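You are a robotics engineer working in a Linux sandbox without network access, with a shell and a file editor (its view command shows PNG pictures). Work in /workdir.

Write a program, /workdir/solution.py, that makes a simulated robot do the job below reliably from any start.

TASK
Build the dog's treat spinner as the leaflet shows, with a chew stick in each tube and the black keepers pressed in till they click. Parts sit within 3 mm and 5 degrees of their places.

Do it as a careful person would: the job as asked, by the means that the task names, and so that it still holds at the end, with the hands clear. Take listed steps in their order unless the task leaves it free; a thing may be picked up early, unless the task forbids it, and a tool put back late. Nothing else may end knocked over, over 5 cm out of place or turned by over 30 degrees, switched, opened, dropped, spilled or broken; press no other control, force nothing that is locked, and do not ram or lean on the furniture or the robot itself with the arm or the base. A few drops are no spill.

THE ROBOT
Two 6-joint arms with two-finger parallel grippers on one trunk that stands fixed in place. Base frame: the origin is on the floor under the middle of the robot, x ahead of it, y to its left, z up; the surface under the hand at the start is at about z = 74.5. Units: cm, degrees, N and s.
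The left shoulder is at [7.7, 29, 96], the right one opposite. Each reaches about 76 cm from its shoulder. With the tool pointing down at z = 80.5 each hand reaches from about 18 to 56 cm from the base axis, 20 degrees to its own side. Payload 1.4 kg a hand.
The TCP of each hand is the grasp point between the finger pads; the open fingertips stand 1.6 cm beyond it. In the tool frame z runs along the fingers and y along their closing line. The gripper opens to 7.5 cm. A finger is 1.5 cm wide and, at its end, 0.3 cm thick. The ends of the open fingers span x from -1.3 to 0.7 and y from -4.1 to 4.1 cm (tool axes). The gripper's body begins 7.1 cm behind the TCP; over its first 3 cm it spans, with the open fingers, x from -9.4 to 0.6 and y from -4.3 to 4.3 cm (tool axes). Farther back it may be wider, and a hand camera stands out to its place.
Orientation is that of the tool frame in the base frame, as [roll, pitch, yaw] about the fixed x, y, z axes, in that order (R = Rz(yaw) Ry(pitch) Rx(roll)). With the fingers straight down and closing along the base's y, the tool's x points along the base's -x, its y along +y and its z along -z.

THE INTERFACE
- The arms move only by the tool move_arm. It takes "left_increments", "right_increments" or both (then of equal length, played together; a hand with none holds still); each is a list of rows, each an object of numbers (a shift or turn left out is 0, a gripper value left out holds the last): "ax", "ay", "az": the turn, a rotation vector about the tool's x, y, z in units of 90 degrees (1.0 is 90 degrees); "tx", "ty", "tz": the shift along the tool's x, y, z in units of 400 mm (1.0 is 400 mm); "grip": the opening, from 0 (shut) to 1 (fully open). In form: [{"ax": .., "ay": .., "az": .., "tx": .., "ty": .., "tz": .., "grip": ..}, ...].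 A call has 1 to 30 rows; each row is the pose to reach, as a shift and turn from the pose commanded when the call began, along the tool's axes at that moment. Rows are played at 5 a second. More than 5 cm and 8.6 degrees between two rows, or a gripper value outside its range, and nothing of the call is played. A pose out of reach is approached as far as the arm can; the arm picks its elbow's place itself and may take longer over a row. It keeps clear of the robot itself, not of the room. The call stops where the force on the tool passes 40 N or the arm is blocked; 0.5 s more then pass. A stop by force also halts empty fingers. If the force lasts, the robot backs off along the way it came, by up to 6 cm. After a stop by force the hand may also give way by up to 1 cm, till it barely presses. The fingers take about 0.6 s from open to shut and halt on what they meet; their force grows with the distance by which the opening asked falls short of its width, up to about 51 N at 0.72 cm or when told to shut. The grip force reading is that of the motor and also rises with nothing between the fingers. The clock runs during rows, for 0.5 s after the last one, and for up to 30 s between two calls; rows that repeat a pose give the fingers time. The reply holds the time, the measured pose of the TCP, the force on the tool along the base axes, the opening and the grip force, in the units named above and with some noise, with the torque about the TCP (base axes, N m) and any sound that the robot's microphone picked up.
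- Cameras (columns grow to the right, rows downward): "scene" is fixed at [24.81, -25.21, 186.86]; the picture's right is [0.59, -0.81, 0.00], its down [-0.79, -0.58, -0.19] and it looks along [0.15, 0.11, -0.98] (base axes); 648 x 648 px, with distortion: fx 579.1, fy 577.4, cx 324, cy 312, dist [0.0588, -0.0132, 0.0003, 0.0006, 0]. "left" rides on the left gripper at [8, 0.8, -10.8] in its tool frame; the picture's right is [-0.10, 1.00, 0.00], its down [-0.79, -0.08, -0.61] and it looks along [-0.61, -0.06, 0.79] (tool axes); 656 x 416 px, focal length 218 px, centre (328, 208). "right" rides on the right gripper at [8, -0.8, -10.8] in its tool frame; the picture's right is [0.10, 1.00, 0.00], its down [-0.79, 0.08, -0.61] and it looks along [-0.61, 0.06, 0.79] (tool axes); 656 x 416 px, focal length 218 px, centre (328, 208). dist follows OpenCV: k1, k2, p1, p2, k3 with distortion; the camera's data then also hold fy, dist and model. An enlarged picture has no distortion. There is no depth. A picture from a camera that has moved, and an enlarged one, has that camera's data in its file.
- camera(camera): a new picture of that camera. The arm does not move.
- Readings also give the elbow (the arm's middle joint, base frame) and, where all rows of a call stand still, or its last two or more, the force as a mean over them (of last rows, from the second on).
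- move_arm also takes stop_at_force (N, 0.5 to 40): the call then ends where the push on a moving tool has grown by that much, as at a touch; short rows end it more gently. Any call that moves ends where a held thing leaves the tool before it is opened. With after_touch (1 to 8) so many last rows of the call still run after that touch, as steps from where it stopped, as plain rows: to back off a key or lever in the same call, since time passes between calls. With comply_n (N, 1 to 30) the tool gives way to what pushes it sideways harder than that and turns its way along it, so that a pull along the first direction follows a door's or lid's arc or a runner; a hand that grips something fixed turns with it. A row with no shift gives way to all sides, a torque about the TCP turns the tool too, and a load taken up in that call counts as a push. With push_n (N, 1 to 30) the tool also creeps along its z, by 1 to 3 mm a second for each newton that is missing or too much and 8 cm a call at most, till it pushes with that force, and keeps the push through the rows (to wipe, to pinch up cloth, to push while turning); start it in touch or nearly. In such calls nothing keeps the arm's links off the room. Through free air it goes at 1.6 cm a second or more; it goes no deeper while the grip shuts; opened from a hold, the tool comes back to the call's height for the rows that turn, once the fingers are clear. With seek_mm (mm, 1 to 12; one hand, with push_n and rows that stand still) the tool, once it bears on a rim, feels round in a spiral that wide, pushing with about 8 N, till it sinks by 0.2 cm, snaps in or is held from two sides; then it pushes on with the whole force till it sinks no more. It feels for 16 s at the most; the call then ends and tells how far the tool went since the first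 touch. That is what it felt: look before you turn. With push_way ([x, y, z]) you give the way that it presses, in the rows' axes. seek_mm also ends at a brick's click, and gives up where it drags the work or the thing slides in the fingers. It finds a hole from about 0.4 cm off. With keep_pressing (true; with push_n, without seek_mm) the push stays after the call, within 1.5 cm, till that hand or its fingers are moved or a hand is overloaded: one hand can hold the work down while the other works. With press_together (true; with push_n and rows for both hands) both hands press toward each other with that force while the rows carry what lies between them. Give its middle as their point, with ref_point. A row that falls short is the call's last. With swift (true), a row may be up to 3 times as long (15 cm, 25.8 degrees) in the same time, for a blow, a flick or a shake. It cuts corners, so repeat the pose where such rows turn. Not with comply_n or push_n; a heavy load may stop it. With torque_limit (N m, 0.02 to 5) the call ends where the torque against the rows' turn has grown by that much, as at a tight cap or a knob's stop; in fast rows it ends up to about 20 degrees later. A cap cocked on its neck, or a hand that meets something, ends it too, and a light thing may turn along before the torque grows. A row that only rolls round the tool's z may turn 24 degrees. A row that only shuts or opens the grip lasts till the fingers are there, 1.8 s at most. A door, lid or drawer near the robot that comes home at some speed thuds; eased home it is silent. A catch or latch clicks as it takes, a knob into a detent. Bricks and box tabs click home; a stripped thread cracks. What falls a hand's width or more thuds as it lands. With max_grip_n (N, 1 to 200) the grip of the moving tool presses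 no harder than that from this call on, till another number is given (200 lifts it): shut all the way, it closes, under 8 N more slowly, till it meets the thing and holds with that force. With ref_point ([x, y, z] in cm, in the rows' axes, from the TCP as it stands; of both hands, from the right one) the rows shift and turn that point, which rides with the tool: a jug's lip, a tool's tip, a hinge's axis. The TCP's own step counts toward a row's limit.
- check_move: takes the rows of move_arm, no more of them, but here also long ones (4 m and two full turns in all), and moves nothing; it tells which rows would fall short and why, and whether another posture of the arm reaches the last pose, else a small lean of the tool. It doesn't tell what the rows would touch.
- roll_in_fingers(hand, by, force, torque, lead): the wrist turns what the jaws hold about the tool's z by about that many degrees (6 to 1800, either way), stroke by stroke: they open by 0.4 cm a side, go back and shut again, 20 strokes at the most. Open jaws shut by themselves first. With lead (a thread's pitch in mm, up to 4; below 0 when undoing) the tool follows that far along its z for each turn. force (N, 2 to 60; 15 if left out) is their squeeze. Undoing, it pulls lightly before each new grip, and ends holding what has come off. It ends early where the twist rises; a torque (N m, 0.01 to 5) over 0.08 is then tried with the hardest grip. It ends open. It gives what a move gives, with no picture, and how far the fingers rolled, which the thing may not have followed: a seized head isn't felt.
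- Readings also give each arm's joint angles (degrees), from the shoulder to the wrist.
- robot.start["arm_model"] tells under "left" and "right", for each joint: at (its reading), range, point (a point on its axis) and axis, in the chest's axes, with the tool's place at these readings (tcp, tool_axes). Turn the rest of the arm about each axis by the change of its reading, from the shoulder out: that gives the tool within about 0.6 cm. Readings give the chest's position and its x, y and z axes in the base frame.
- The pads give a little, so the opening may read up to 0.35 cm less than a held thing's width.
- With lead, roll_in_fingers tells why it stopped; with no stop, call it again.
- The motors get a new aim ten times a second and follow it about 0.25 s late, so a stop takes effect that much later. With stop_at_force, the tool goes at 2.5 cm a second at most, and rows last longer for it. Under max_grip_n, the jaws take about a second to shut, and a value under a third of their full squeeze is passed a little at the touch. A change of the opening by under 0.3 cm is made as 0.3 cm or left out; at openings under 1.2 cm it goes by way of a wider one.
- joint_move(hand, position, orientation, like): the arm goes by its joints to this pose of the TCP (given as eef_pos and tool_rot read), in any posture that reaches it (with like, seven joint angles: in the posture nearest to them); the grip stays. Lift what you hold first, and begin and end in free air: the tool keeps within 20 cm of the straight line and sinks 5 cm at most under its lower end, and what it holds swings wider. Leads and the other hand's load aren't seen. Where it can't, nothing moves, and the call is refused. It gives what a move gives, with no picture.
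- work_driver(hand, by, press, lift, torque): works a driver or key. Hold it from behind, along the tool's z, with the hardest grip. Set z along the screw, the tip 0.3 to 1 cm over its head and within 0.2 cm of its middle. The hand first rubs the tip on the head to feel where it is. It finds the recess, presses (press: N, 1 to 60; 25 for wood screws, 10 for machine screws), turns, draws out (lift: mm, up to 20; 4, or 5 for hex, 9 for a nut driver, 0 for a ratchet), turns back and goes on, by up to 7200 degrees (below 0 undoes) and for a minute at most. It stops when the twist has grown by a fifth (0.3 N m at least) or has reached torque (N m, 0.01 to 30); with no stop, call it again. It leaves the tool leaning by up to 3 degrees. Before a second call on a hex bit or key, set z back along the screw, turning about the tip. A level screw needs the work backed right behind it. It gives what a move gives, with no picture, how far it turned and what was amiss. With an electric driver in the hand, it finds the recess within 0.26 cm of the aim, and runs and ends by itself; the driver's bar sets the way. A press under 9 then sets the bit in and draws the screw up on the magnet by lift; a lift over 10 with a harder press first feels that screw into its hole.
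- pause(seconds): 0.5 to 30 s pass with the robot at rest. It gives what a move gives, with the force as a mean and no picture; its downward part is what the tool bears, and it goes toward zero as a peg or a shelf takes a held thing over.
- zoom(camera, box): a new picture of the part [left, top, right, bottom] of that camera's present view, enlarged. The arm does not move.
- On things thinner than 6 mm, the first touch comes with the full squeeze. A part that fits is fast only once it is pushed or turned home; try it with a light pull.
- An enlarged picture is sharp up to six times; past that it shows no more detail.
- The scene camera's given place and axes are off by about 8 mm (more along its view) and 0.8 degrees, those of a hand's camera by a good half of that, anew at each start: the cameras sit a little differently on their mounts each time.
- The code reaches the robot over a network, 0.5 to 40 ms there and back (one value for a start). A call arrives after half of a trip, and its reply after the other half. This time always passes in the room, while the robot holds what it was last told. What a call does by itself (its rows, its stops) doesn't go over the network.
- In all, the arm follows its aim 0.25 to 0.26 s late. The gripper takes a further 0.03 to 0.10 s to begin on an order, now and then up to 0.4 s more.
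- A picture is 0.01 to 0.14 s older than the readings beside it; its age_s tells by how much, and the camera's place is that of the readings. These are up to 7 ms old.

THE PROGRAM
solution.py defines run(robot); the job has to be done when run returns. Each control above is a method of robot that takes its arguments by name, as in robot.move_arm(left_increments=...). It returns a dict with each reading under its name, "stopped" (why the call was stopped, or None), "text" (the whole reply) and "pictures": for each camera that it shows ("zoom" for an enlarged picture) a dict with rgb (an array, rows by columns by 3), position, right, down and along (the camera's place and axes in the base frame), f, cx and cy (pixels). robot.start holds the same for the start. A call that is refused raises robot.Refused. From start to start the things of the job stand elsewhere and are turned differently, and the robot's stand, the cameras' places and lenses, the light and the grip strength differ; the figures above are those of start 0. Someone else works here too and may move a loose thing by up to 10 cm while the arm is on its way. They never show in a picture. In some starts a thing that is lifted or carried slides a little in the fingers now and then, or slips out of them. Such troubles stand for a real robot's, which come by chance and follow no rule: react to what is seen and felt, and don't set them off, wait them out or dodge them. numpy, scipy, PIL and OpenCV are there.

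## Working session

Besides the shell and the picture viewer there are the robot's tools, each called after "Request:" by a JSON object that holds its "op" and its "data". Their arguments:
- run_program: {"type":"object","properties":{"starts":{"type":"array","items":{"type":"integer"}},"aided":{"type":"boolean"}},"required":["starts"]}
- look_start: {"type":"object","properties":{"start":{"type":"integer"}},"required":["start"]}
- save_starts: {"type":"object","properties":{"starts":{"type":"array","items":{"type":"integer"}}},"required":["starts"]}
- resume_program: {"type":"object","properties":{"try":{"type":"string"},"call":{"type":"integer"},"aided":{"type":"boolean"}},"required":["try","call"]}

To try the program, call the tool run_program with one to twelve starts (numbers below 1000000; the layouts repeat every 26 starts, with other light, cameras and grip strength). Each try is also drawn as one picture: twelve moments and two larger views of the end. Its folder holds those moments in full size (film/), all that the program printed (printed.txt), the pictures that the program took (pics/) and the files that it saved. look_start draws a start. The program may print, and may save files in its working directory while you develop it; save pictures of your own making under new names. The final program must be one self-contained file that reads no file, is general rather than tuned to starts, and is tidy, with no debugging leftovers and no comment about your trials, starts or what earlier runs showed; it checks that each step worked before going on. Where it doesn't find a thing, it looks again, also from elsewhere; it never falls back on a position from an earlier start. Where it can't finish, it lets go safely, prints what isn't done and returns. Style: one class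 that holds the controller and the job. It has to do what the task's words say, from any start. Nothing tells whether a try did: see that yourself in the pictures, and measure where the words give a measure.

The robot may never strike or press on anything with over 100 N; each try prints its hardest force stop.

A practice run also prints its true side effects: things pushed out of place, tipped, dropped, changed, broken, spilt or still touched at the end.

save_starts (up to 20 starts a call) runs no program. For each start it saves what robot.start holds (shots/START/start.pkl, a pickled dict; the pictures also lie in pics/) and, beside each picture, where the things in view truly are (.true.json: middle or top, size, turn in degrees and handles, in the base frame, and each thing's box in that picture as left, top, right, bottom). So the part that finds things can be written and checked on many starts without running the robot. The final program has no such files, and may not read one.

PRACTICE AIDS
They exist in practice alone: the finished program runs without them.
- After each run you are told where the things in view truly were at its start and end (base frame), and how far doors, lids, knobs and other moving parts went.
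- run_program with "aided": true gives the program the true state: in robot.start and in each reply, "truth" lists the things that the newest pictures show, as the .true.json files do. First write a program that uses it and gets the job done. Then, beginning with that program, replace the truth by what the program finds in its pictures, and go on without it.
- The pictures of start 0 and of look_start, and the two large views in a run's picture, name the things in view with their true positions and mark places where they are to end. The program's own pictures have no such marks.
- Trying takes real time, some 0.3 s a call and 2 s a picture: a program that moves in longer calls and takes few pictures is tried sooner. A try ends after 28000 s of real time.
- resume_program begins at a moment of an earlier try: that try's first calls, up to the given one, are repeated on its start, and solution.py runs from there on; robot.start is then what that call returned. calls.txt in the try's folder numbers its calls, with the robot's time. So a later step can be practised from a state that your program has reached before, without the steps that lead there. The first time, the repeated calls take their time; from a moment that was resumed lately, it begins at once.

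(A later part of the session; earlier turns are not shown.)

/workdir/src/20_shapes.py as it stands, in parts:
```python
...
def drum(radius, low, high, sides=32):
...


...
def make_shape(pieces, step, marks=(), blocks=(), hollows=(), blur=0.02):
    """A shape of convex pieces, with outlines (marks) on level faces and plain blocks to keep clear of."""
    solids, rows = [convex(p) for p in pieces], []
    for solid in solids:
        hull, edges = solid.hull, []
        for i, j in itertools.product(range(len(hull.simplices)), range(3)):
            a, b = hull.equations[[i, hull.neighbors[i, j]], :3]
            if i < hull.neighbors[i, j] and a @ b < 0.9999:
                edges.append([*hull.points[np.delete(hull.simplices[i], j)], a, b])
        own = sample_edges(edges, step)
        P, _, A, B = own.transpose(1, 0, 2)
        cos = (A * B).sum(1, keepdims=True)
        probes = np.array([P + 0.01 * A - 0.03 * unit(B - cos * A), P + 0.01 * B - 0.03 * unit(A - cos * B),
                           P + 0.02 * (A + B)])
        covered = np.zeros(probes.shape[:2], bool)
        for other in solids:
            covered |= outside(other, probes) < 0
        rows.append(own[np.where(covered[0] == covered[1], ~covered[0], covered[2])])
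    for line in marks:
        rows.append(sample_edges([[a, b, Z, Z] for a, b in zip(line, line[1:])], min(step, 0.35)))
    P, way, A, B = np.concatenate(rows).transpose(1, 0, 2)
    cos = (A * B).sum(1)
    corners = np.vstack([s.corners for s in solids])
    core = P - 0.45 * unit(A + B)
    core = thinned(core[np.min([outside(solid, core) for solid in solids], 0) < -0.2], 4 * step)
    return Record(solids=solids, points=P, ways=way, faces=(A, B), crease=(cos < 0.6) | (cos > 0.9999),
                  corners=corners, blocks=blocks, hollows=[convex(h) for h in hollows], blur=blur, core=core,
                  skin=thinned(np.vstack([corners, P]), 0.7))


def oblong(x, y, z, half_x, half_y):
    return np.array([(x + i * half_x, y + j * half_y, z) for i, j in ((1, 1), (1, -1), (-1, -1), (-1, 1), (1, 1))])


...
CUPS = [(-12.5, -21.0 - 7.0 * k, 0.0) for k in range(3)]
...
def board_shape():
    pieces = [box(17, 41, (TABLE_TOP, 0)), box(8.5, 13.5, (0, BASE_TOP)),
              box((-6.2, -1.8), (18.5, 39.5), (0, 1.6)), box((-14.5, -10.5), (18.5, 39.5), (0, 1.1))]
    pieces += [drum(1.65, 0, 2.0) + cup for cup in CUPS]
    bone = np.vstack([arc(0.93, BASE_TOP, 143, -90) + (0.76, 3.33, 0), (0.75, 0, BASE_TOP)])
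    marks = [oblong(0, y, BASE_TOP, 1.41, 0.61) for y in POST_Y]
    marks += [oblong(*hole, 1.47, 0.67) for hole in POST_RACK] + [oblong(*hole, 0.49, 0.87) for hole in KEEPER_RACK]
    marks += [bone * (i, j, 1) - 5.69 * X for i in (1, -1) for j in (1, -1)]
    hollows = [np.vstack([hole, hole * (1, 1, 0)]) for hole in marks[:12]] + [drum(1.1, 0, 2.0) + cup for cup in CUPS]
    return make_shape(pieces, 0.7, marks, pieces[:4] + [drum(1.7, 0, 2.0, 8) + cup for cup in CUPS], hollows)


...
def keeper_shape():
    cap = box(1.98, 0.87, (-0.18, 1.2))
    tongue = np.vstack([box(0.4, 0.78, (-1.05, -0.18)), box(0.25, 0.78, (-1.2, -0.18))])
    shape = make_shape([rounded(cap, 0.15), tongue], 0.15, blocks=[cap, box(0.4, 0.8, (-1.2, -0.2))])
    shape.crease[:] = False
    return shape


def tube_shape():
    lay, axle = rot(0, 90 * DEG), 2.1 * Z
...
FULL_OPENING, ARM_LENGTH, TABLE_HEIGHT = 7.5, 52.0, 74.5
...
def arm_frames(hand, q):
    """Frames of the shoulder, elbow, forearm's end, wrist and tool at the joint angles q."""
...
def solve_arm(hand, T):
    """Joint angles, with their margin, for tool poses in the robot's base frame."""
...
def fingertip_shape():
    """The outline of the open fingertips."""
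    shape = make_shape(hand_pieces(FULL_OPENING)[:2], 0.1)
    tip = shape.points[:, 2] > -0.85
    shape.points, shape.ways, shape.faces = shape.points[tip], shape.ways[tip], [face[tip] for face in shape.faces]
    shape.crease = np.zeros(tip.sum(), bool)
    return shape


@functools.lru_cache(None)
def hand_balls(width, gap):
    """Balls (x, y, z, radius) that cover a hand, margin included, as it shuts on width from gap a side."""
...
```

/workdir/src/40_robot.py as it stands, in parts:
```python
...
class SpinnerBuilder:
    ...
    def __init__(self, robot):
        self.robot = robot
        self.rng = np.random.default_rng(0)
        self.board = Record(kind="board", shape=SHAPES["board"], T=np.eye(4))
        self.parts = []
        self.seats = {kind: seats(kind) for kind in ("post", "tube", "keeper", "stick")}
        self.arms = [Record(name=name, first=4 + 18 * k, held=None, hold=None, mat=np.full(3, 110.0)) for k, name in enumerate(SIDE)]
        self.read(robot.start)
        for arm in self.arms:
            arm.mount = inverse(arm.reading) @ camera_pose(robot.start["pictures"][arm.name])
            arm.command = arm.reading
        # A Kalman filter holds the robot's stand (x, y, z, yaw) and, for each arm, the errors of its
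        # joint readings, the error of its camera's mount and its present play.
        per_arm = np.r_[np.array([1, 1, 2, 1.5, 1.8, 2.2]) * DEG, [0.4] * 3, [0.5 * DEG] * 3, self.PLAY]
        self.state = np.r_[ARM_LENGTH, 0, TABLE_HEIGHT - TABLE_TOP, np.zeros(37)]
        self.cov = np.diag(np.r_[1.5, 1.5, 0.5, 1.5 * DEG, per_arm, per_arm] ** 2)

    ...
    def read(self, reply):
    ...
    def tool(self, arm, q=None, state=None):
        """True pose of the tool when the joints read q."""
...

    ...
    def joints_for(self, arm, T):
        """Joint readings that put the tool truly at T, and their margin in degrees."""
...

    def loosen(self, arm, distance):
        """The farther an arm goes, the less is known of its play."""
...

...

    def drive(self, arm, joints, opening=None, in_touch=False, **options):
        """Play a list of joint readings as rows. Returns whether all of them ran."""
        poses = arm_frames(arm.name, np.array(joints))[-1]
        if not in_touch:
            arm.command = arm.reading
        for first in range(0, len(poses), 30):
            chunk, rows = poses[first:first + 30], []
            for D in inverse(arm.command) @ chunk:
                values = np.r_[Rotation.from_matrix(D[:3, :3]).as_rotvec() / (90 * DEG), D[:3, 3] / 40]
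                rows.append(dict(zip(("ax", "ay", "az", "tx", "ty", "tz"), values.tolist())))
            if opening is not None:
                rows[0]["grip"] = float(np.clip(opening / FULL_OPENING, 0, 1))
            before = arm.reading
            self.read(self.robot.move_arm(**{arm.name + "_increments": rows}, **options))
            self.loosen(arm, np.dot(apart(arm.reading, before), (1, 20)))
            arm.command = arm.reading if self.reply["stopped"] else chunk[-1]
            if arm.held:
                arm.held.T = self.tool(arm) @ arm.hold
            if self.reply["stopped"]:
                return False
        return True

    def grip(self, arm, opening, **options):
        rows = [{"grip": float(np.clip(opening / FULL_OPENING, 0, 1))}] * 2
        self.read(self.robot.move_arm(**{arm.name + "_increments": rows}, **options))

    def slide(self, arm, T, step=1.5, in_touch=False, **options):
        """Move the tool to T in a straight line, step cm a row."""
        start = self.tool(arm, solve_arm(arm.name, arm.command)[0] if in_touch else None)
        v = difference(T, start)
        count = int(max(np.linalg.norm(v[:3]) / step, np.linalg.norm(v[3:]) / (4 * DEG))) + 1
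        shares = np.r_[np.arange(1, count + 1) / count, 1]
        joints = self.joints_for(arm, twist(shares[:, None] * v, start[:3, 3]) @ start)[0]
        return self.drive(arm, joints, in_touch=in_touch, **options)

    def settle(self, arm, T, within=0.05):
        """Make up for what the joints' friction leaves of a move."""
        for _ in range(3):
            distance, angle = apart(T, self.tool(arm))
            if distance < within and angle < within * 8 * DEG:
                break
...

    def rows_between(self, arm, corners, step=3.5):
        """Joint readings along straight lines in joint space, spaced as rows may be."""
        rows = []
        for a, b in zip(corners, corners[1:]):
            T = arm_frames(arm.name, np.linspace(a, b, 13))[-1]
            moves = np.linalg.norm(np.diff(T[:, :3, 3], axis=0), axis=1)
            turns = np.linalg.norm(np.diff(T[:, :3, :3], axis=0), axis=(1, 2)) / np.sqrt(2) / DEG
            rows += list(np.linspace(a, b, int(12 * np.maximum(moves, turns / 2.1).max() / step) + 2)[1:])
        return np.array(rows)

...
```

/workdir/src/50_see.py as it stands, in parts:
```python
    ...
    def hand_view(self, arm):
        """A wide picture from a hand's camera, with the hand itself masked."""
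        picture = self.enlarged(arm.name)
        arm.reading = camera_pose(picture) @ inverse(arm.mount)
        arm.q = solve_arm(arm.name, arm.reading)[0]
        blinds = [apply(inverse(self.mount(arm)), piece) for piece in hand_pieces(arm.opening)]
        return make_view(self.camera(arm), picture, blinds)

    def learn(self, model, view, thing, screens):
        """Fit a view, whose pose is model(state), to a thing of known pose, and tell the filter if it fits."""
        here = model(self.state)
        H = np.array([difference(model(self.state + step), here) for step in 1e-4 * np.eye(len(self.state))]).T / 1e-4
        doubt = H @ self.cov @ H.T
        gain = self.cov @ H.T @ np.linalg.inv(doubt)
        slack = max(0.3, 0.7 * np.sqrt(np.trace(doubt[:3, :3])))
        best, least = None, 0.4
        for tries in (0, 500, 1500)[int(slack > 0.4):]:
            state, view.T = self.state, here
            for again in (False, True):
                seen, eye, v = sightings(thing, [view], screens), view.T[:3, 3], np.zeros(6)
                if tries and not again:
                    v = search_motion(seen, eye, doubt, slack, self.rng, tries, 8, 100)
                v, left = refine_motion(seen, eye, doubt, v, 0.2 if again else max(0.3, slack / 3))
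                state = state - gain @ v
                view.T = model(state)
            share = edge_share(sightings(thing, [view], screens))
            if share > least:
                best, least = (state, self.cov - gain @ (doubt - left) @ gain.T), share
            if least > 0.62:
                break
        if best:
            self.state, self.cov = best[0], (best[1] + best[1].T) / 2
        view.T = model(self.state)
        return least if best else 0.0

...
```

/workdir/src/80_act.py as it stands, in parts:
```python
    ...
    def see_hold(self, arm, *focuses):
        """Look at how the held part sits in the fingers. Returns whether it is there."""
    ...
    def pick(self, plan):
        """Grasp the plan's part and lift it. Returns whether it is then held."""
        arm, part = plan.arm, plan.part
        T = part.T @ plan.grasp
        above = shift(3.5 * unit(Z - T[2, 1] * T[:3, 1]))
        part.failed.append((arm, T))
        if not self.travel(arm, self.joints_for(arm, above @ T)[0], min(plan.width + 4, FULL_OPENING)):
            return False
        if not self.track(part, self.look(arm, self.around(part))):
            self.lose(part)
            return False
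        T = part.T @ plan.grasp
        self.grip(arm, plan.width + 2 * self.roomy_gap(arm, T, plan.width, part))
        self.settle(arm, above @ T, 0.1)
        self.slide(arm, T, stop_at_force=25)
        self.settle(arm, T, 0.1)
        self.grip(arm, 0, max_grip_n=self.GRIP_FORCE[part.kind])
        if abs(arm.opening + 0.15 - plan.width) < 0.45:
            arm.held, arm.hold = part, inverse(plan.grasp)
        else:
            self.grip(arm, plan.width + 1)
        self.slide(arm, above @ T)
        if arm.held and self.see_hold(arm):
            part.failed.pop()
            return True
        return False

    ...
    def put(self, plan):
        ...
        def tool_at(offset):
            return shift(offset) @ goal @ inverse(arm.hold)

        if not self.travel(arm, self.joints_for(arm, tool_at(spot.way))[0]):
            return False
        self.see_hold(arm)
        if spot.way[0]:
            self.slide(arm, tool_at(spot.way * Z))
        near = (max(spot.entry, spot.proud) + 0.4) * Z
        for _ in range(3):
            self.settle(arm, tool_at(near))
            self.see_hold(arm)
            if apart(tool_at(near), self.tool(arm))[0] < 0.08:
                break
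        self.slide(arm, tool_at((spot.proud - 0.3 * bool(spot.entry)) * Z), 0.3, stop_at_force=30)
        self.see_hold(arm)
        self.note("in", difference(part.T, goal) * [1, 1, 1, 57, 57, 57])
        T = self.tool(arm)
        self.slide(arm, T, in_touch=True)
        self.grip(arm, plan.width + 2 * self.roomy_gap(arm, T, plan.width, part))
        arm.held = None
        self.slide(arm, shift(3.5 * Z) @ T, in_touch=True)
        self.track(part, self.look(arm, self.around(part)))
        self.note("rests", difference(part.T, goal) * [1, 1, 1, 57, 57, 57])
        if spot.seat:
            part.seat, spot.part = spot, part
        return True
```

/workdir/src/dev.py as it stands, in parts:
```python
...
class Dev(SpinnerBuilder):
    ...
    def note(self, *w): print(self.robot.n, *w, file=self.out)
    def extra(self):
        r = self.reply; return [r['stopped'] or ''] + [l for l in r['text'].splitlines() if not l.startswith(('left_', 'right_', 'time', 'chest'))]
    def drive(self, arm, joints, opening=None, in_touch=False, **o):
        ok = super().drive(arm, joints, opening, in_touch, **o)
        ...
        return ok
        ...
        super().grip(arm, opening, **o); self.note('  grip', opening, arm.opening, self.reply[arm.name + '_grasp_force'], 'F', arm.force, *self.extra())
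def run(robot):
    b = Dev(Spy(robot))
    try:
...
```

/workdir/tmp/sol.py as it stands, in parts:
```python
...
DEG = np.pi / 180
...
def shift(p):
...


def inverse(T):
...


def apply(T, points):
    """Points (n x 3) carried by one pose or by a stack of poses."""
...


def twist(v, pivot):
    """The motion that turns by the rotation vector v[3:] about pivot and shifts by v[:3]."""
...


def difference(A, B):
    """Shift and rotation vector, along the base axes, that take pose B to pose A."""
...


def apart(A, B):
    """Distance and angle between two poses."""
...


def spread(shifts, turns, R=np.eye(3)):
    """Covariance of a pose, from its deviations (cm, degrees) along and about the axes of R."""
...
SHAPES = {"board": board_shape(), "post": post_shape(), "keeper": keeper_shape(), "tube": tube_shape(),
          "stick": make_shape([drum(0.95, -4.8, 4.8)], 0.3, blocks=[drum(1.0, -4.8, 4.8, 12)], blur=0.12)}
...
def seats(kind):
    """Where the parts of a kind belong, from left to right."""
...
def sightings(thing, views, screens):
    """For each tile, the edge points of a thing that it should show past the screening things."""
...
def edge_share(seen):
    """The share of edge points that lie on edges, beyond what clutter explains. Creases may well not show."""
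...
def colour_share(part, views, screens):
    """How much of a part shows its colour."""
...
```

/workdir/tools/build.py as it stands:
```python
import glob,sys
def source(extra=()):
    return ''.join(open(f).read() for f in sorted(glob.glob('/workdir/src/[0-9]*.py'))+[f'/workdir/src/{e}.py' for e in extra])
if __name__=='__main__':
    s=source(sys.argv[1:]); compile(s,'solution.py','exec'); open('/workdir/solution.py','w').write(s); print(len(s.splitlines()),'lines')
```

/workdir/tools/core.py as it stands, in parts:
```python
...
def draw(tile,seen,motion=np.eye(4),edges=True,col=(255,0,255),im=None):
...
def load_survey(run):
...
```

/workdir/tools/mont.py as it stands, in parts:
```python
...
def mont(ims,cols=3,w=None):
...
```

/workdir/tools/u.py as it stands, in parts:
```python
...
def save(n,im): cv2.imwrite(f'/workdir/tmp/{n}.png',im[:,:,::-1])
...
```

View /workdir/tmp/a.png

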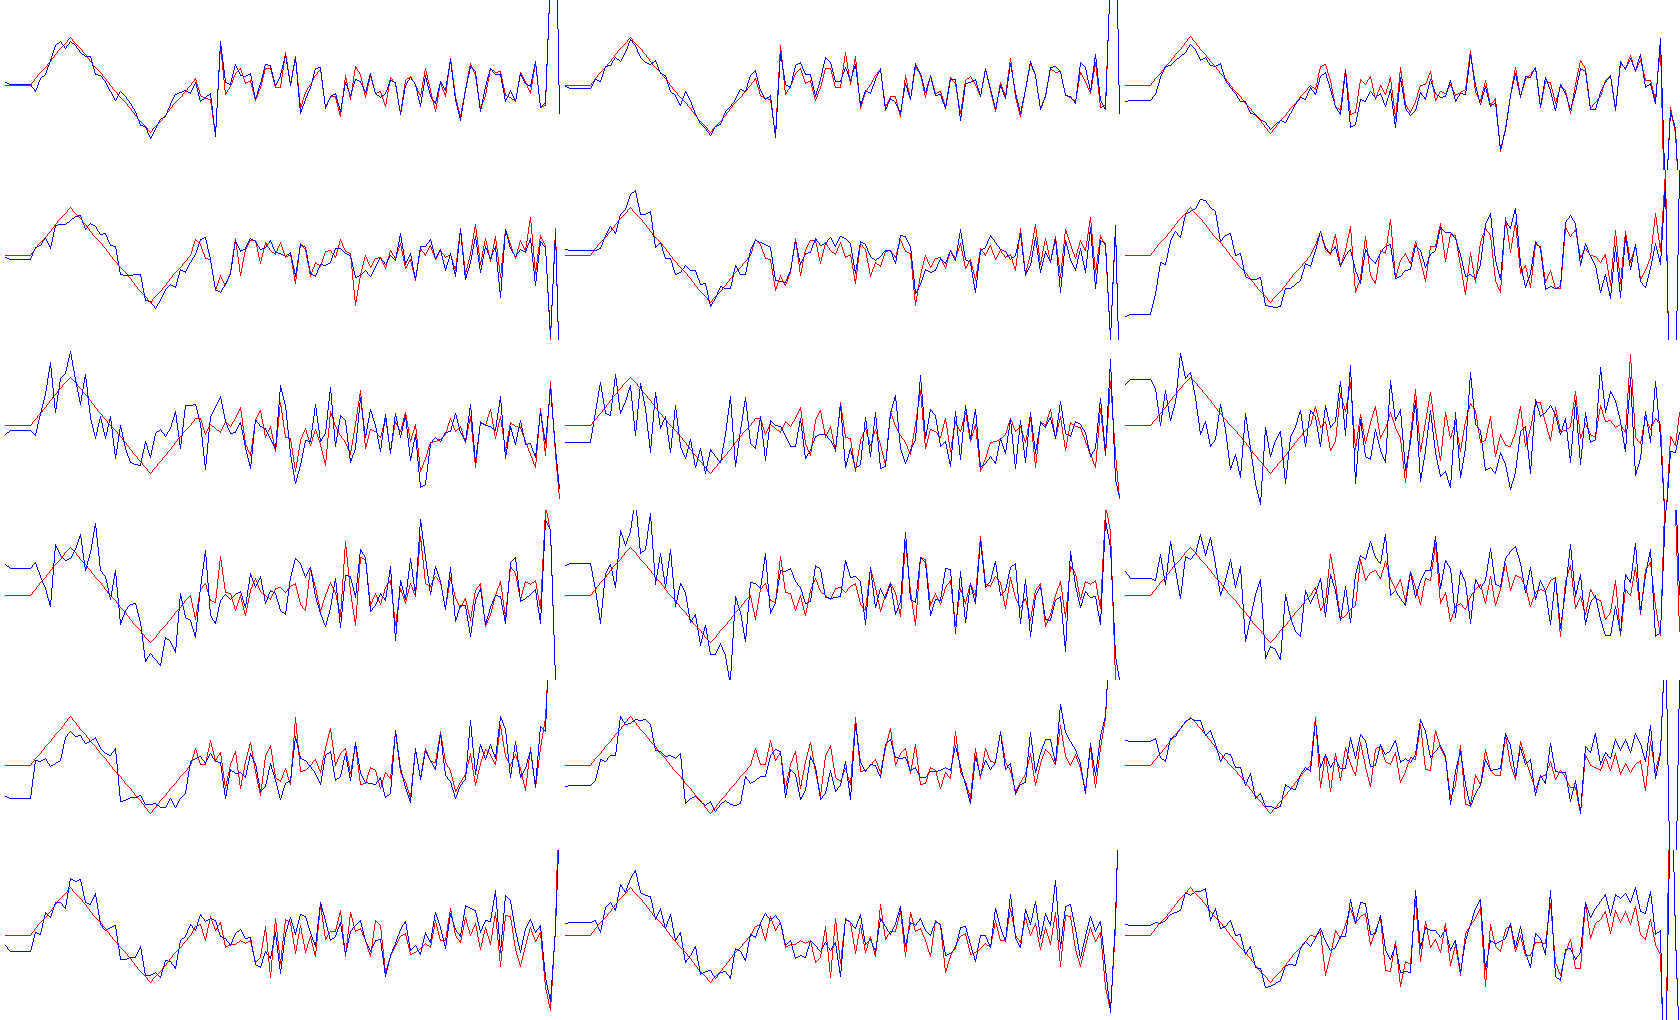

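```bash
cd /workdir; cat > tmp/t7.py <<'E'
import sys,time; sys.path.insert(0,'tools')
from core import *
b,views,n=load_survey('009_start0')
W=pickle.load(open('tmp/world0.pkl','rb'))[1]
b.parts=[Record(kind=k,colour=c,T=T,shape=SHAPES[k],seat=None,failed=[]) for k,c,T in W]
print(b.state[:4],b.state[4:10]/DEG,b.state[10:13],b.state[13:16]/DEG)
for v in views:
    print(v.T[:3,3],v.mat,'%.2f'%edge_share(sightings(b.board,[v],b.parts)),'%.2f'%edge_share(sightings(b.board,[v],[])),['%.2f/%.2f'%(edge_share(sightings(p,[v],[b.board]+b.parts)),colour_share(p,[v],[b.board]+b.parts)) for p in b.parts if p.kind=='keeper'])
save('a',mont([draw(t,sightings(b.board,[v],[])) for v in views[:3] for t in v.tiles],2))
E
python3 tmp/t7.py
```

```text
[50.71 -7.53 74.94 -0.  ] [-0.94 -0.49  1.85 -1.49  2.05  2.19] [-0.02 -0.59  0.52] [0.09 0.17 0.4 ]
[-0.26 48.12 38.84] [102.59 107.43 114.77] 0.92 0.84 ['0.82/1.00', '0.00/0.00', '0.71/1.00', '0.81/0.95']
[-10.17  36.67  38.48] [ 98.73 101.04 106.41] 0.91 0.80 ['0.67/0.91', '0.81/0.95', '0.74/1.00', '0.87/0.93']
[ 0.72 23.93 38.92] [ 98.91 101.8  106.96] 0.66 0.63 ['0.00/0.64', '0.07/0.57', '0.07/0.57', '0.00/0.84']
[-10.05  12.29  38.69] [ 93.17  96.08 101.09] 0.93 0.87 ['0.70/1.00', '0.80/0.92', '0.82/1.00', '0.83/0.95']
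[ 1.33 -0.49 38.39] [114.49 118.35 123.06] 0.98 0.92 ['0.89/0.98', '0.86/1.00', '0.90/1.00', '0.00/0.00']
[-10.3  -12.47  38.84] [107.47 111.04 115.48] 0.97 0.94 ['0.74/0.96', '0.63/1.00', '0.84/0.69', '0.00/0.00']
[  0.9  -23.37  38.49] [109.87 114.46 121.19] 0.97 0.94 ['0.60/1.00', '0.00/0.00', '0.00/0.00', '0.00/0.00']
[ -9.28 -35.95  38.9 ] [100.69 105.37 112.39] 0.97 0.94 ['0.00/0.00', '0.00/0.00', '0.00/0.00', '0.00/0.00']
[ -1.11 -46.64  37.63] [ 98.65 104.11 108.06] 0.90 0.85 ['0.00/0.00', '0.00/0.00', '0.00/0.00', '0.00/0.00']
```

View /workdir/tmp/a.png

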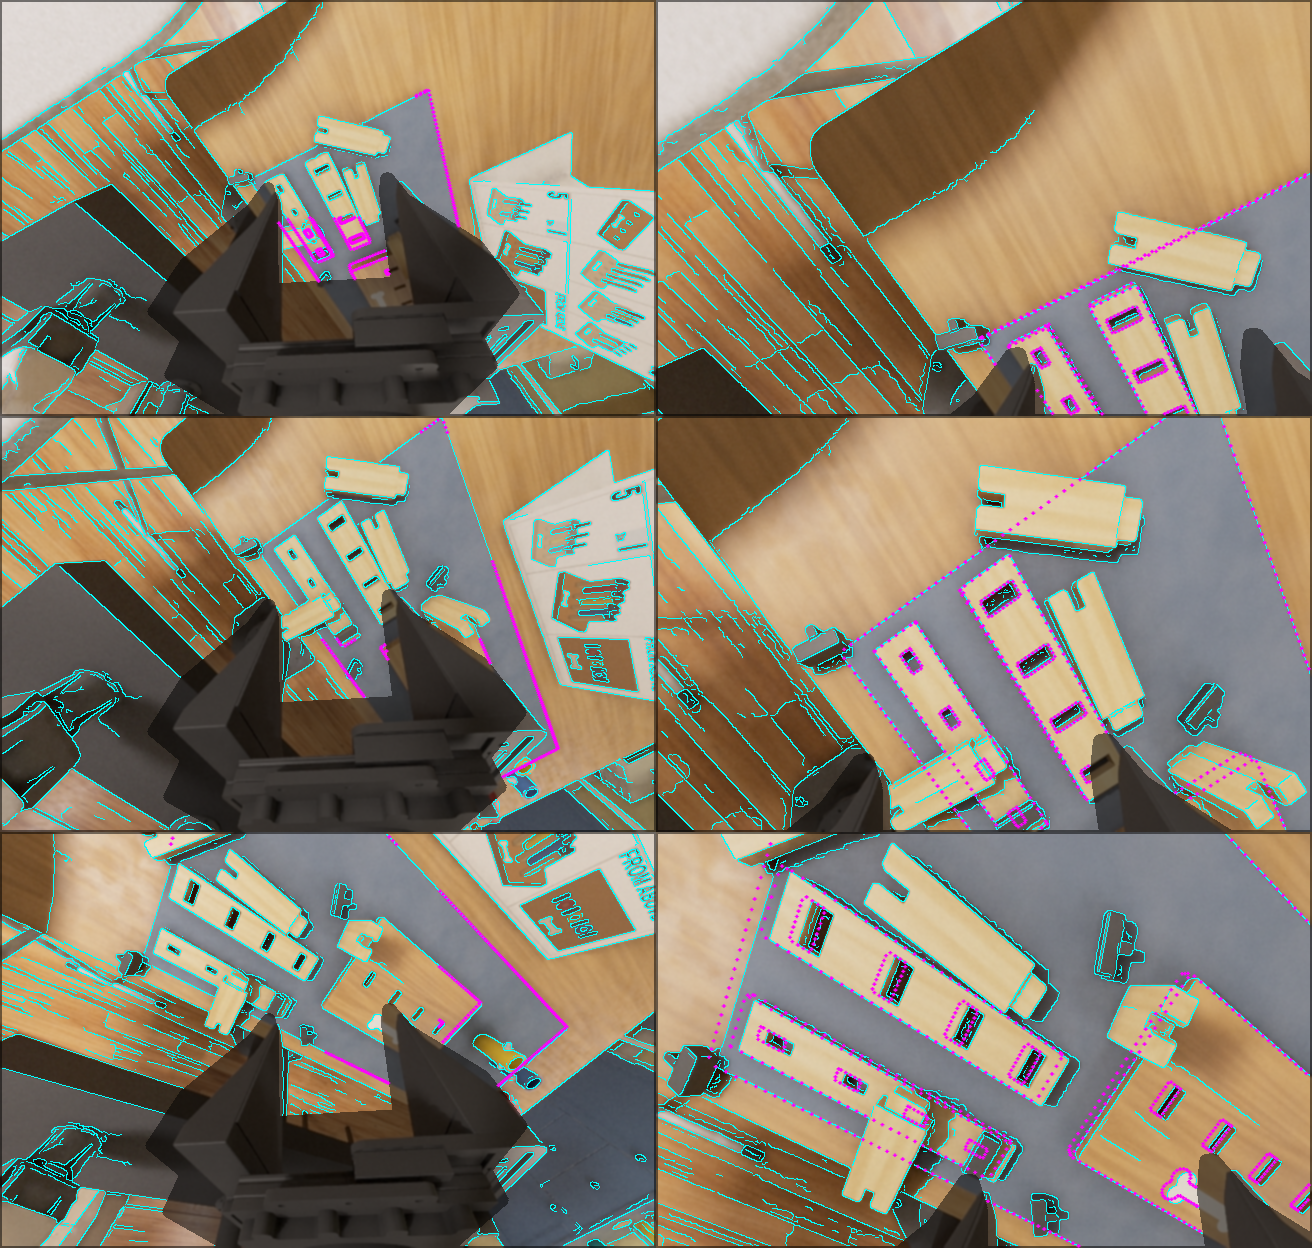

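```bash
cd /workdir; python3 - <<'E'
s=open('/workdir/src/50_see.py').read()
s=s.replace("for tries in (0, 500, 1500)[int(slack > 0.4):]:","for tries in (0, 500, 500, 1500):").replace("if least > 0.62:","if least > (0.8 if tries or slack < 0.4 else 1):")
open('/workdir/src/50_see.py','w').write(s)
s=open('/workdir/src/20_shapes.py').read()
s=s.replace('''def oblong(''','''def with_edges(shape, keep):
    """The shape with only some of its edge points."""
    shape.points, shape.ways, shape.crease = shape.points[keep], shape.ways[keep], shape.crease[keep]
    shape.faces = [face[keep] for face in shape.faces]
    return shape


def oblong(''')
s=s.replace('''    return make_shape(pieces, 0.7, marks, pieces[:4] + [drum(1.7, 0, 2.0, 8) + cup for cup in CUPS], hollows)''','''    shape = make_shape(pieces, 0.4, marks, pieces[:4] + [drum(1.7, 0, 2.0, 8) + cup for cup in CUPS], hollows)
    return with_edges(shape, (np.abs(shape.ways[:, 1]) < 0.99) | (np.arange(len(shape.ways)) % 3 == 0))''')
s=s.replace("min(step, 0.35)","min(step, 0.25)")
a=s.index("    tip = shape.points"); b=s.index("@functools.lru_cache(None)\ndef hand_balls")
s=s[:a]+'''    shape.crease[:] = False
    return with_edges(shape, shape.points[:, 2] > -0.85)


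'''+s[b:]
open('/workdir/src/20_shapes.py','w').write(s)
s=open('/workdir/src/40_robot.py').read()
a=s.index("    def drive("); b=s.index("    def rows_between")
s=s[:a]+'''    def drive(self, arm, joints, opening=None, in_touch=False, **options):
        """Play a list of joint readings as rows. Returns whether all of them ran."""
        poses = arm_frames(arm.name, np.array(joints))[-1]
        for first in range(0, len(poses), 30):
            chunk, rows, before = poses[first:first + 30], [], arm.reading
            for D in inverse(arm.command) @ chunk:
                values = np.r_[Rotation.from_matrix(D[:3, :3]).as_rotvec() / (90 * DEG), D[:3, 3] / 40]
                rows.append(dict(zip(("ax", "ay", "az", "tx", "ty", "tz"), values.tolist())))
            if opening is not None:
                rows[0]["grip"] = float(np.clip(opening / FULL_OPENING, 0, 1))
            self.read(self.robot.move_arm(**{arm.name + "_increments": rows}, **options))
            self.loosen(arm, np.dot(apart(arm.reading, before), (1, 20)))
            if self.reply["stopped"]:
                arm.command, arm.command_doubt = arm.reading, spread(0.5, 1.0)
                return False
            self.follow_command(arm, chunk[-1], in_touch)
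        return True

    @staticmethod
    def follow_command(arm, command, in_touch):
        """Keep track of the pose that rows start from; in free air the readings scatter around it."""
        carry, way = np.eye(6), command[:3, 3] - arm.command[:3, 3]
        carry[:3, 3:] = np.cross(way, np.eye(3))
        doubt = carry @ arm.command_doubt @ carry.T + spread(0.01, 0.02)
        gain = doubt @ np.linalg.inv(doubt + spread(0.08, 0.25) * (1 + np.linalg.norm(way) / 5)) * (not in_touch)
        arm.command = twist(gain @ difference(arm.reading, command), command[:3, 3]) @ command
        arm.command_doubt = doubt - gain @ doubt

    def grip(self, arm, opening, **options):
        rows = [{"grip": float(np.clip(opening / FULL_OPENING, 0, 1))}] * 2
        self.read(self.robot.move_arm(**{arm.name + "_increments": rows}, **options))

    def slide(self, arm, T, step=1.5, **options):
        """Move the tool to T in a straight line, step cm a row."""
        start = self.tool(arm, solve_arm(arm.name, arm.command)[0])
        v = difference(T, start)
        count = int(max(np.linalg.norm(v[:3]) / step, np.linalg.norm(v[3:]) / (4 * DEG))) + 1
        shares = np.r_[np.arange(1, count + 1) / (count + 0.25), 1]
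        return self.drive(arm, self.joints_for(arm, twist(shares[:, None] * v, start[:3, 3]) @ start)[0], **options)

'''+s[b:]
s=s.replace("            arm.command = arm.reading\n","            arm.command, arm.command_doubt = arm.reading, spread(0.03, 0.05)\n")
s=s.replace('''            arm.q = solve_arm(arm.name, arm.reading)[0]
''','''            arm.q = solve_arm(arm.name, arm.reading)[0]
            if arm.held:
                arm.held.T = self.tool(arm) @ arm.hold
''')
open('/workdir/src/40_robot.py','w').write(s)
s=open('/workdir/src/80_act.py').read()
s=s.replace("self.settle(arm, above @ T, 0.1)","self.slide(arm, above @ T)").replace("        self.settle(arm, T, 0.1)\n","")
a=s.index("        near = (max"); b=s.index("        self.see_hold(arm)\n        self.note(\"in\"")
s=s[:a]+'''        self.insert(arm, spot, goal, tool_at)
'''+s[b:]
s=s.replace("self.slide(arm, shift(3.5 * Z) @ T, in_touch=True)","self.slide(arm, shift(3.5 * Z) @ T)")
s+='''    def insert(self, arm, spot, goal, tool_at):
        near = (max(spot.entry, spot.proud) + 0.4) * Z
        for _ in range(2):
            self.slide(arm, tool_at(near))
            self.see_hold(arm)
        self.slide(arm, tool_at(near))
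        self.slide(arm, tool_at((spot.proud - 0.3 * bool(spot.entry)) * Z), 0.3, in_touch=True)

'''
open('/workdir/src/80_act.py','w').write(s)
s=open('/workdir/src/dev.py').read()
s=s.replace("('left_', 'right_',","('left', 'right',")
s=s.replace("def run(robot):",'''    def insert(self, arm, spot, goal, tool_at):
        part = arm.held
        if spot.seat and part.kind == 'post' and spot is not self.seats['post'][1]:
            for _ in range(2):
                self.slide(arm, tool_at(2 * Z)); self.see_hold(arm)
            for off in [(0, 0), (.12, 0), (-.12, 0), (0, .12), (0, -.12), (.2, .2), (-.2, -.2)]:
                o = np.r_[off, 0]; res = []
                for method in ('plain', 'helix', 'seek'):
                    self.slide(arm, tool_at(o + 2 * Z)); t0 = self.reply['time']
                    if method == 'plain': self.slide(arm, tool_at(o + 0.6 * Z), 0.15, in_touch=True)
                    if method == 'helix':
                        s = np.linspace(0, 1, 30); r = np.interp(s, [0, .1, .3, .85, 1], [0, 0, .2, .35, 0]); a = np.arange(30) * 1.05
                        self.drive(arm, self.joints_for(arm, tool_at(o + np.c_[r * np.cos(a), r * np.sin(a), np.interp(s, [0, .15, .85, 1], [1.9, 1.4, .9, .6])]))[0], in_touch=True)
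                    if method == 'seek':
                        self.read(self.robot.move_arm(**{arm.name + '_increments': [{}] * 2}, push_n=8, seek_mm=4, push_way=(-self.tool(arm)[2, :3]).tolist()))
                        self.note('  seek', arm.force, *self.extra()); arm.command, arm.command_doubt = arm.reading, spread(0.5, 1.0)
                    tip = apply(part.T, [-6.2 * Z])[0] - goal[:3, 3] + 6.2 * Z
                    res += [method, tip, 'F%.0f' % arm.force[2], 't%.0f' % (self.reply['time'] - t0)]
                    self.slide(arm, shift((2.3 - tip[2]) * Z) @ self.tool(arm), 0.5); self.see_hold(arm)
                self.note('TRY', off, *res)
        super().insert(arm, spot, goal, tool_at)
        if spot.seat and part.kind == 'keeper':
            for d in np.arange(0.25, 4.1, 0.25):
                ok = self.slide(arm, tool_at(-d * Z), 0.3, in_touch=True)
                self.note('PRESS', d, difference(part.T, goal) * [1, 1, 1, 57, 57, 57], arm.force, *self.extra())
                if not ok or 'click' in self.reply['text']: self.note({k: v for k, v in self.reply.items() if k[:4] not in ('left', 'righ', 'text', 'trut', 'ches')}); break
def run(robot):''')
open('/workdir/src/dev.py','w').write(s)
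E
python3 tools/build.py dev
```

```text
1411 lines
```

Request:
{"op": "run_program", "data": {"starts": [0], "aided": true}}

```text
start 0: the program ran to its end; ended at 970 s after 539 calls; force stops 0; side effects: none; picture: runs/011_start0/film.png
truly, at the start (base frame, cm): forked post middle [54.1, 8.8, 81.5], turned 98.0 degrees; forked post middle [34.3, 20.0, 76.7], turned 0.0 degrees; forked post middle [51.4, 21.4, 76.2], turned 82.0 degrees; forked post middle [53.7, 32.4, 76.2], turned -122.0 degrees; treat tube middle [44.7, -54.8, 76.4], turned -13.0 degrees; chew stick middle [38.2, -28.5, 80.1], turned -90.0 degrees; treat tube middle [53.7, -30.2, 80.0], turned -141.0 degrees; chew stick middle [38.2, -35.5, 80.1], turned -90.0 degrees; treat tube middle [52.7, -38.9, 80.0], turned 133.0 degrees; chew stick middle [38.2, -42.5, 80.1], turned -90.0 degrees; axle keeper middle [32.9, 34.9, 75.7], turned 100.0 degrees; axle keeper middle [35.6, 5.3, 76.2], turned 93.0 degrees; axle keeper middle [57.5, 12.2, 76.2], turned -69.0 degrees; axle keeper middle [38.2, 13.2, 76.6], turned -90.0 degrees; spinner base middle [50.7, -7.5, 76.4], turned -90.0 degrees; spinner work board middle [50.7, -7.5, 75.9], turned -90.0 degrees
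truly, at the end (base frame, cm): forked post middle [42.2, -17.1, 79.5], turned 85.0 degrees; forked post middle [51.0, -5.2, 83.7], turned -92.0 degrees; forked post middle [54.0, -17.9, 78.4], turned -148.0 degrees; forked post middle [50.6, 9.2, 77.7], turned 90.0 degrees; treat tube middle [44.7, -54.8, 76.4], turned -13.0 degrees; chew stick middle [38.3, -28.6, 80.1], turned -90.0 degrees; treat tube middle [53.8, -30.3, 80.0], turned -141.0 degrees; chew stick middle [38.3, -35.6, 80.1], turned -90.0 degrees; treat tube middle [50.9, -13.8, 82.2], turned -90.0 degrees; chew stick middle [38.3, -42.6, 80.1], turned -90.0 degrees; axle keeper middle [32.9, 34.8, 75.4], turned 81.0 degrees; axle keeper middle [35.7, 5.2, 76.2], turned 94.0 degrees; axle keeper middle [57.6, 12.1, 76.2], turned -70.0 degrees; axle keeper middle [38.3, 13.2, 76.6], turned -90.0 degrees; spinner base middle [49.7, -7.6, 76.4], turned -90.0 degrees; spinner work board middle [50.8, -7.6, 75.9], turned -90.0 degrees
```

```bash
cd /workdir; f=runs/011_start0/log.txt; grep "TRY\|PLAN\| in \|rests" $f | sed 's/  */ /g' | cut -c1-190 | head -40; n=$(grep -n TRY $f | head -1 | cut -d: -f1); sed -n "$((n-16)),$((n+14))p" $f | sed 's/  */ /g' | cut -c1-420
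```

```text
33 PLAN post 3 right 4.0 1.8 [ 3.41 16.31 6.14] z [ 0.86 0.12 -0.5 ] x [-0.49 -0.07 -0.87] [[0. 0. 0.]]
67 TRY (0, 0) plain [ 0.1 -0.06 0.83] F-0 t3 helix [ 0.06 -0.11 0.81] F-1 t6 seek [-0.33 0.16 -0.35] F10 t18
79 seek [-2.2 -0.6 -2.8] stopped in row 2 (right hand): it sank and bears again, or is held from two sides; the commanded pose is now the measured one the right tool went since the first tou
82 TRY (0.12, 0) plain [-1.32 -0.71 -0.1 ] F17 t2 helix [-1.22 -0.78 -0.2 ] F3 t6 seek [-0.52 0.03 1.69] F-3 t8
94 seek [-0.5 0. -1. ] stopped in row 2 (right hand): it sank and bears again, or is held from two sides; the commanded pose is now the measured one the right tool went since the first touch
97 TRY (-0.12, 0) plain [-1.13 -0.09 1.11] F3 t3 helix [-1.04 -0.19 0.86] F1 t6 seek [-1.81 -0.58 0.1 ] F-1 t4
112 TRY (0, 0.12) plain [-0.15 0.08 1.31] F6 t3 helix [-0. 0.07 1.58] F12 t6 seek [-0.02 0.18 1.6 ] F8 t17
127 TRY (0, -0.12) plain [-0.1 -0.04 1.54] F17 t2 helix [-0.14 -0.06 1.51] F17 t6 seek [-0.01 -0.13 1.57] F10 t17
142 TRY (0.2, 0.2) plain [-0.07 0.07 1.51] F17 t3 helix [0.15 0.06 1.52] F12 t6 seek [0.15 0.25 1.51] F7 t17
157 TRY (-0.2, -0.2) plain [-0.43 -0.14 1.44] F16 t2 helix [-0.24 -0.19 1.42] F10 t6 seek [-0.06 -0.27 1.49] F8 t17
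167 in [-0.11 0.01 1.69 0.04 -0.47 0.25]
172 rests [-0.03 0.04 2.13 0.13 -0.92 0.31]
172 PLAN post 2 left 5.7 4.0 [ 0.73 28.91 0.88] z [ 0.02 -0.18 -0.98] x [-0.07 -0.98 0.17] [[0. 0.4 5.4]]
207 TRY (0, 0) plain [-0.04 -0.49 1.65] F5 t3 helix [ 0.18 -0.5 1.69] F6 t7 seek [ 0.79 -0.56 1.52] F9 t18
222 TRY (0.12, 0) plain [ 0.47 -0.08 1.51] F10 t2 helix [ 0.28 -0.22 1.56] F9 t6 seek [0.5 0.16 1.48] F9 t17
237 TRY (-0.12, 0) plain [ 0.12 -0.24 1.47] F11 t3 helix [ 0.12 -0.12 1.59] F9 t6 seek [ 0.03 -0.17 1.52] F10 t17
252 TRY (0, 0.12) plain [-0. -0.04 1.54] F10 t2 helix [-0.01 -0.07 1.59] F10 t6 seek [ 0.05 -0.07 1.54] F9 t17
267 TRY (0, -0.12) plain [-0.02 -0.26 1.53] F10 t2 helix [-0.09 -0.47 1.57] F8 t6 seek [ 0.26 -0.17 1.55] F9 t17
282 TRY (0.2, 0.2) plain [0.18 0.11 1.51] F11 t2 helix [0.12 0.08 1.55] F10 t6 seek [ 0.12 -0.01 1.51] F9 t17
297 TRY (-0.2, -0.2) plain [-0.04 -0.35 1.53] F10 t2 helix [-0.17 -0.43 1.59] F8 t6 seek [ 0.11 -0.09 1.62] F10 t17
307 in [-0.67 0.34 1.71 -1.66 2.43 -1.79]
312 rests [-0.74 0.49 2.38 -2.44 1.49 -2.18]
312 PLAN post 1 left 8.6 4.0 [-16.39 27.51 1.42] z [ 0.46 -0. -0.89] x [-0.89 -0.01 -0.46] [[0. 0.4 0. ]]
335 in [-0.3 0.35 0.07 1.67 0.53 -0.61]
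340 rests [-0.27 0.38 -0.19 1.73 0.61 -0.45]
340 PLAN post 1 left 4.6 4.0 [-5.77 7.88 2.91] z [ 0.43 0.27 -0.86] x [0.76 0.41 0.5 ] [[0. 0.4 0. ]]
364 in [ 0.97 -0.92 1.42 -0.35 -0.13 -1.13]
369 rests [ 1.16 -0.86 1.6 0.67 -0.64 -1.14]
369 PLAN post 0 left 4.9 4.0 [ 3.05 39.89 0.94] z [ 0.6 -0.48 -0.64] x [-0.5 0.4 -0.77] [[0. 0.4 0. ]]
403 TRY (0, 0) plain [ 0.09 -0.59 1.54] F6 t3 helix [ 0.15 -0.56 1.46] F4 t6 seek [-0.21 -0.68 1.21] F12 t18
418 TRY (0.12, 0) plain [-0.09 -0.13 1.46] F11 t2 helix [ 0.08 -0.17 1.4 ] F10 t6 seek [-0. -0.09 1.36] F9 t17
433 TRY (-0.12, 0) plain [-0.07 0. 1.44] F10 t2 helix [ 0.03 -0.22 1.41] F7 t7 seek [-0.11 -0.27 1.3 ] F8 t17
448 TRY (0, 0.12) plain [-0.12 0.02 1.44] F9 t2 helix [-0.08 0.07 1.42] F8 t7 seek [0.03 0.12 1.25] F10 t17
463 TRY (0, -0.12) plain [-0.04 -0.19 1.43] F10 t2 helix [ 0.11 -0.26 1.4 ] F9 t6 seek [-0.1 -0.16 1.41] F10 t17
478 TRY (0.2, 0.2) plain [-0.02 0.05 1.5 ] F10 t2 helix [0.25 0.16 1.38] F7 t7 seek [0.2 0.01 1.33] F11 t17
493 TRY (-0.2, -0.2) plain [ 0.15 -0.39 1.42] F11 t3 helix [ 0.19 -0.24 1.42] F10 t6 seek [ 0.03 -0.09 1.45] F8 t17
503 in [ 0.16 -0.1 1.64 -2.28 -0.17 -0.4 ]
508 rests [ 0.06 0.34 1.07 -0.31 0.38 0.12]
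508 PLAN tube 2 right 4.7 3.8 [ 2. -31.38 4.87] z [ 0.24 -0.26 -0.94] x [-0.64 0.69 -0.35] [[0. 0. 4.]]
534 in [ 0.04 0.16 -0.54 -1.39 -0.07 0.13]
47 drive r 3 t74 [-0.83 -9.29 9.25] err [-0.03 -0.01 -0.16 0.07 0.49 0.04] F [-0.7 -0.6 0.8] 
49 hold 0.95 0.83 [-0. 0. -0.02 -0. -0.01 -0.06]
50 drive r 2 t76 [-0.82 -9.32 9.31] err [-0.03 -0.03 -0.1 0.04 0.58 0.08] F [-0.5 0.4 0.7] 
52 hold 0.95 0.83 [-0.01 0. -0.02 -0.1 0.32 0.01]
53 drive r 2 t77 [-0.88 -9.33 9.31] err [-0.11 -0.03 -0.07 0.12 0.51 0.16] F [ 1.4 -0.2 -0.7] 
54 drive r 11 t79 [-0.69 -9.34 8.2 ] err [ 0.08 -0.05 0.23 -0.03 -0.19 -0.08] F [-0.1 -0.4 -0.3] 
55 drive r 5 t81 [-0.74 -9.3 9.62] err [-0.04 0.02 -0.03 -0.05 0.2 0.11] F [ 1. 0.5 -1.2] 
57 hold 0.95 0.84 [ 0.02 0.01 -0.01 0.11 -0.44 -0.04]
58 drive r 2 t82 [-0.78 -9.27 9.5 ] err [-0.03 0.03 0.1 0.1 -0.02 0.11] F [-0.6 0.1 -0.5] 
59 drive r 30 t88 [-0.72 -9.37 8.2 ] err [ 0.04 -0.07 0.21 -0.21 -0.22 -0.38] F [-0.4 -0.1 -0.8] 
60 drive r 5 t90 [-0.79 -9.3 9.6 ] err [-0.07 0.05 -0.08 0.05 0.2 0.18] F [-0.6 -0.2 -1.4] 
62 hold 0.96 0.83 [ 0. 0. -0.01 -0.02 -0.18 -0.03]
63 drive r 2 t91 [-0.77 -9.29 9.48] err [-0.03 0.02 0.08 -0.25 -0.06 -0.02] F [-0.8 -0.2 -0.2] 
64 seek [ 3.3 -0.5 9.8] the right tool went since the first touch: [-1.15, -0.13, -0.3]
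65 drive r 7 t111 [-3.21 -9.46 7.22] err [-1.12 -0.2 -2.29 -0.84 5.47 0.3 ] F [ 4.5 1.7 -1.9] 
67 hold 0.5 0.74 [-0.01 0. 0.02 -0.11 0.04 0.3 ]
67 TRY (0, 0) plain [ 0.1 -0.06 0.83] F-0 t3 helix [ 0.06 -0.11 0.81] F-1 t6 seek [-0.33 0.16 -0.35] F10 t18
68 drive r 4 t113 [-1.99 -9.56 7.75] err [-1.32 -0.25 -1.63 -1.76 4.16 0.54] F [-4.1 -1.3 -2.3] 
69 drive r 7 t115 [-1.71 -9.72 7.32] err [-1.06 -0.41 -0.68 -2.56 3.15 0.7 ] F [-17.5 -2. 16.8] 
70 drive r 6 t117 [-2.25 -9.57 8.81] err [-0.53 0.15 -0.9 0.23 2.12 1.06] F [ 1.7 0.8 -5.9] 
72 hold 0.43 0.66 [ 0.04 0. 0.1 0.3 -2.53 -0.22]
73 drive r 2 t118 [-1.75 -9.83 8.44] err [-1.05 -0.52 -1.11 -2.75 3.62 1.13] F [-3.1 -1.1 -3.5] 
74 drive r 30 t125 [-1.67 -9.77 7.37] err [-0.97 -0.45 -0.79 -2.61 2.97 0.52] F [-9.8 -2.7 3.4] 
75 drive r 6 t126 [-1.86 -9.55 9.4 ] err [-0.18 0.18 -0.49 0.29 1.22 0.27] F [ 1.6 0.6 -5.8] 
77 hold 0.41 0.55 [ 0.08 -0.01 0.03 -0.14 -0. -0. ]
77 hold 0.41 0.64 [ 0.49 -0.01 -0.34 -2.08 -30.68 0.59]
78 drive r 8 t130 [ 0.43 -9.27 10.17] err [ 0.01 -0.05 0.48 -0.81 -0.53 0.39] F [-4.6 -1.3 -0.8] 
79 seek [-2.2 -0.6 -2.8] stopped in row 2 (right hand): it sank and bears again, or is held from two sides; the commanded pose is now the measured one the right tool went since the first touch: [-0.43, 0.28, -0.83] stopped in row 2 (right hand): it sank and bears again, or is held from two sides; the commanded pose is now the measured one
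80 drive r 3 t139 [ 0.07 -9.09 9.65] err [ 0.06 0.04 -0.36 0.09 0. 0.04] F [-1.6 -1.1 -5.5] 
82 hold 0.0 0.5 [-0.09 -0.03 -0.01 0.05 -0.6 -0.34]
82 hold 0.0 0.63 [-0.09 -0.01 0.35 2. -7.28 -0.05]
```

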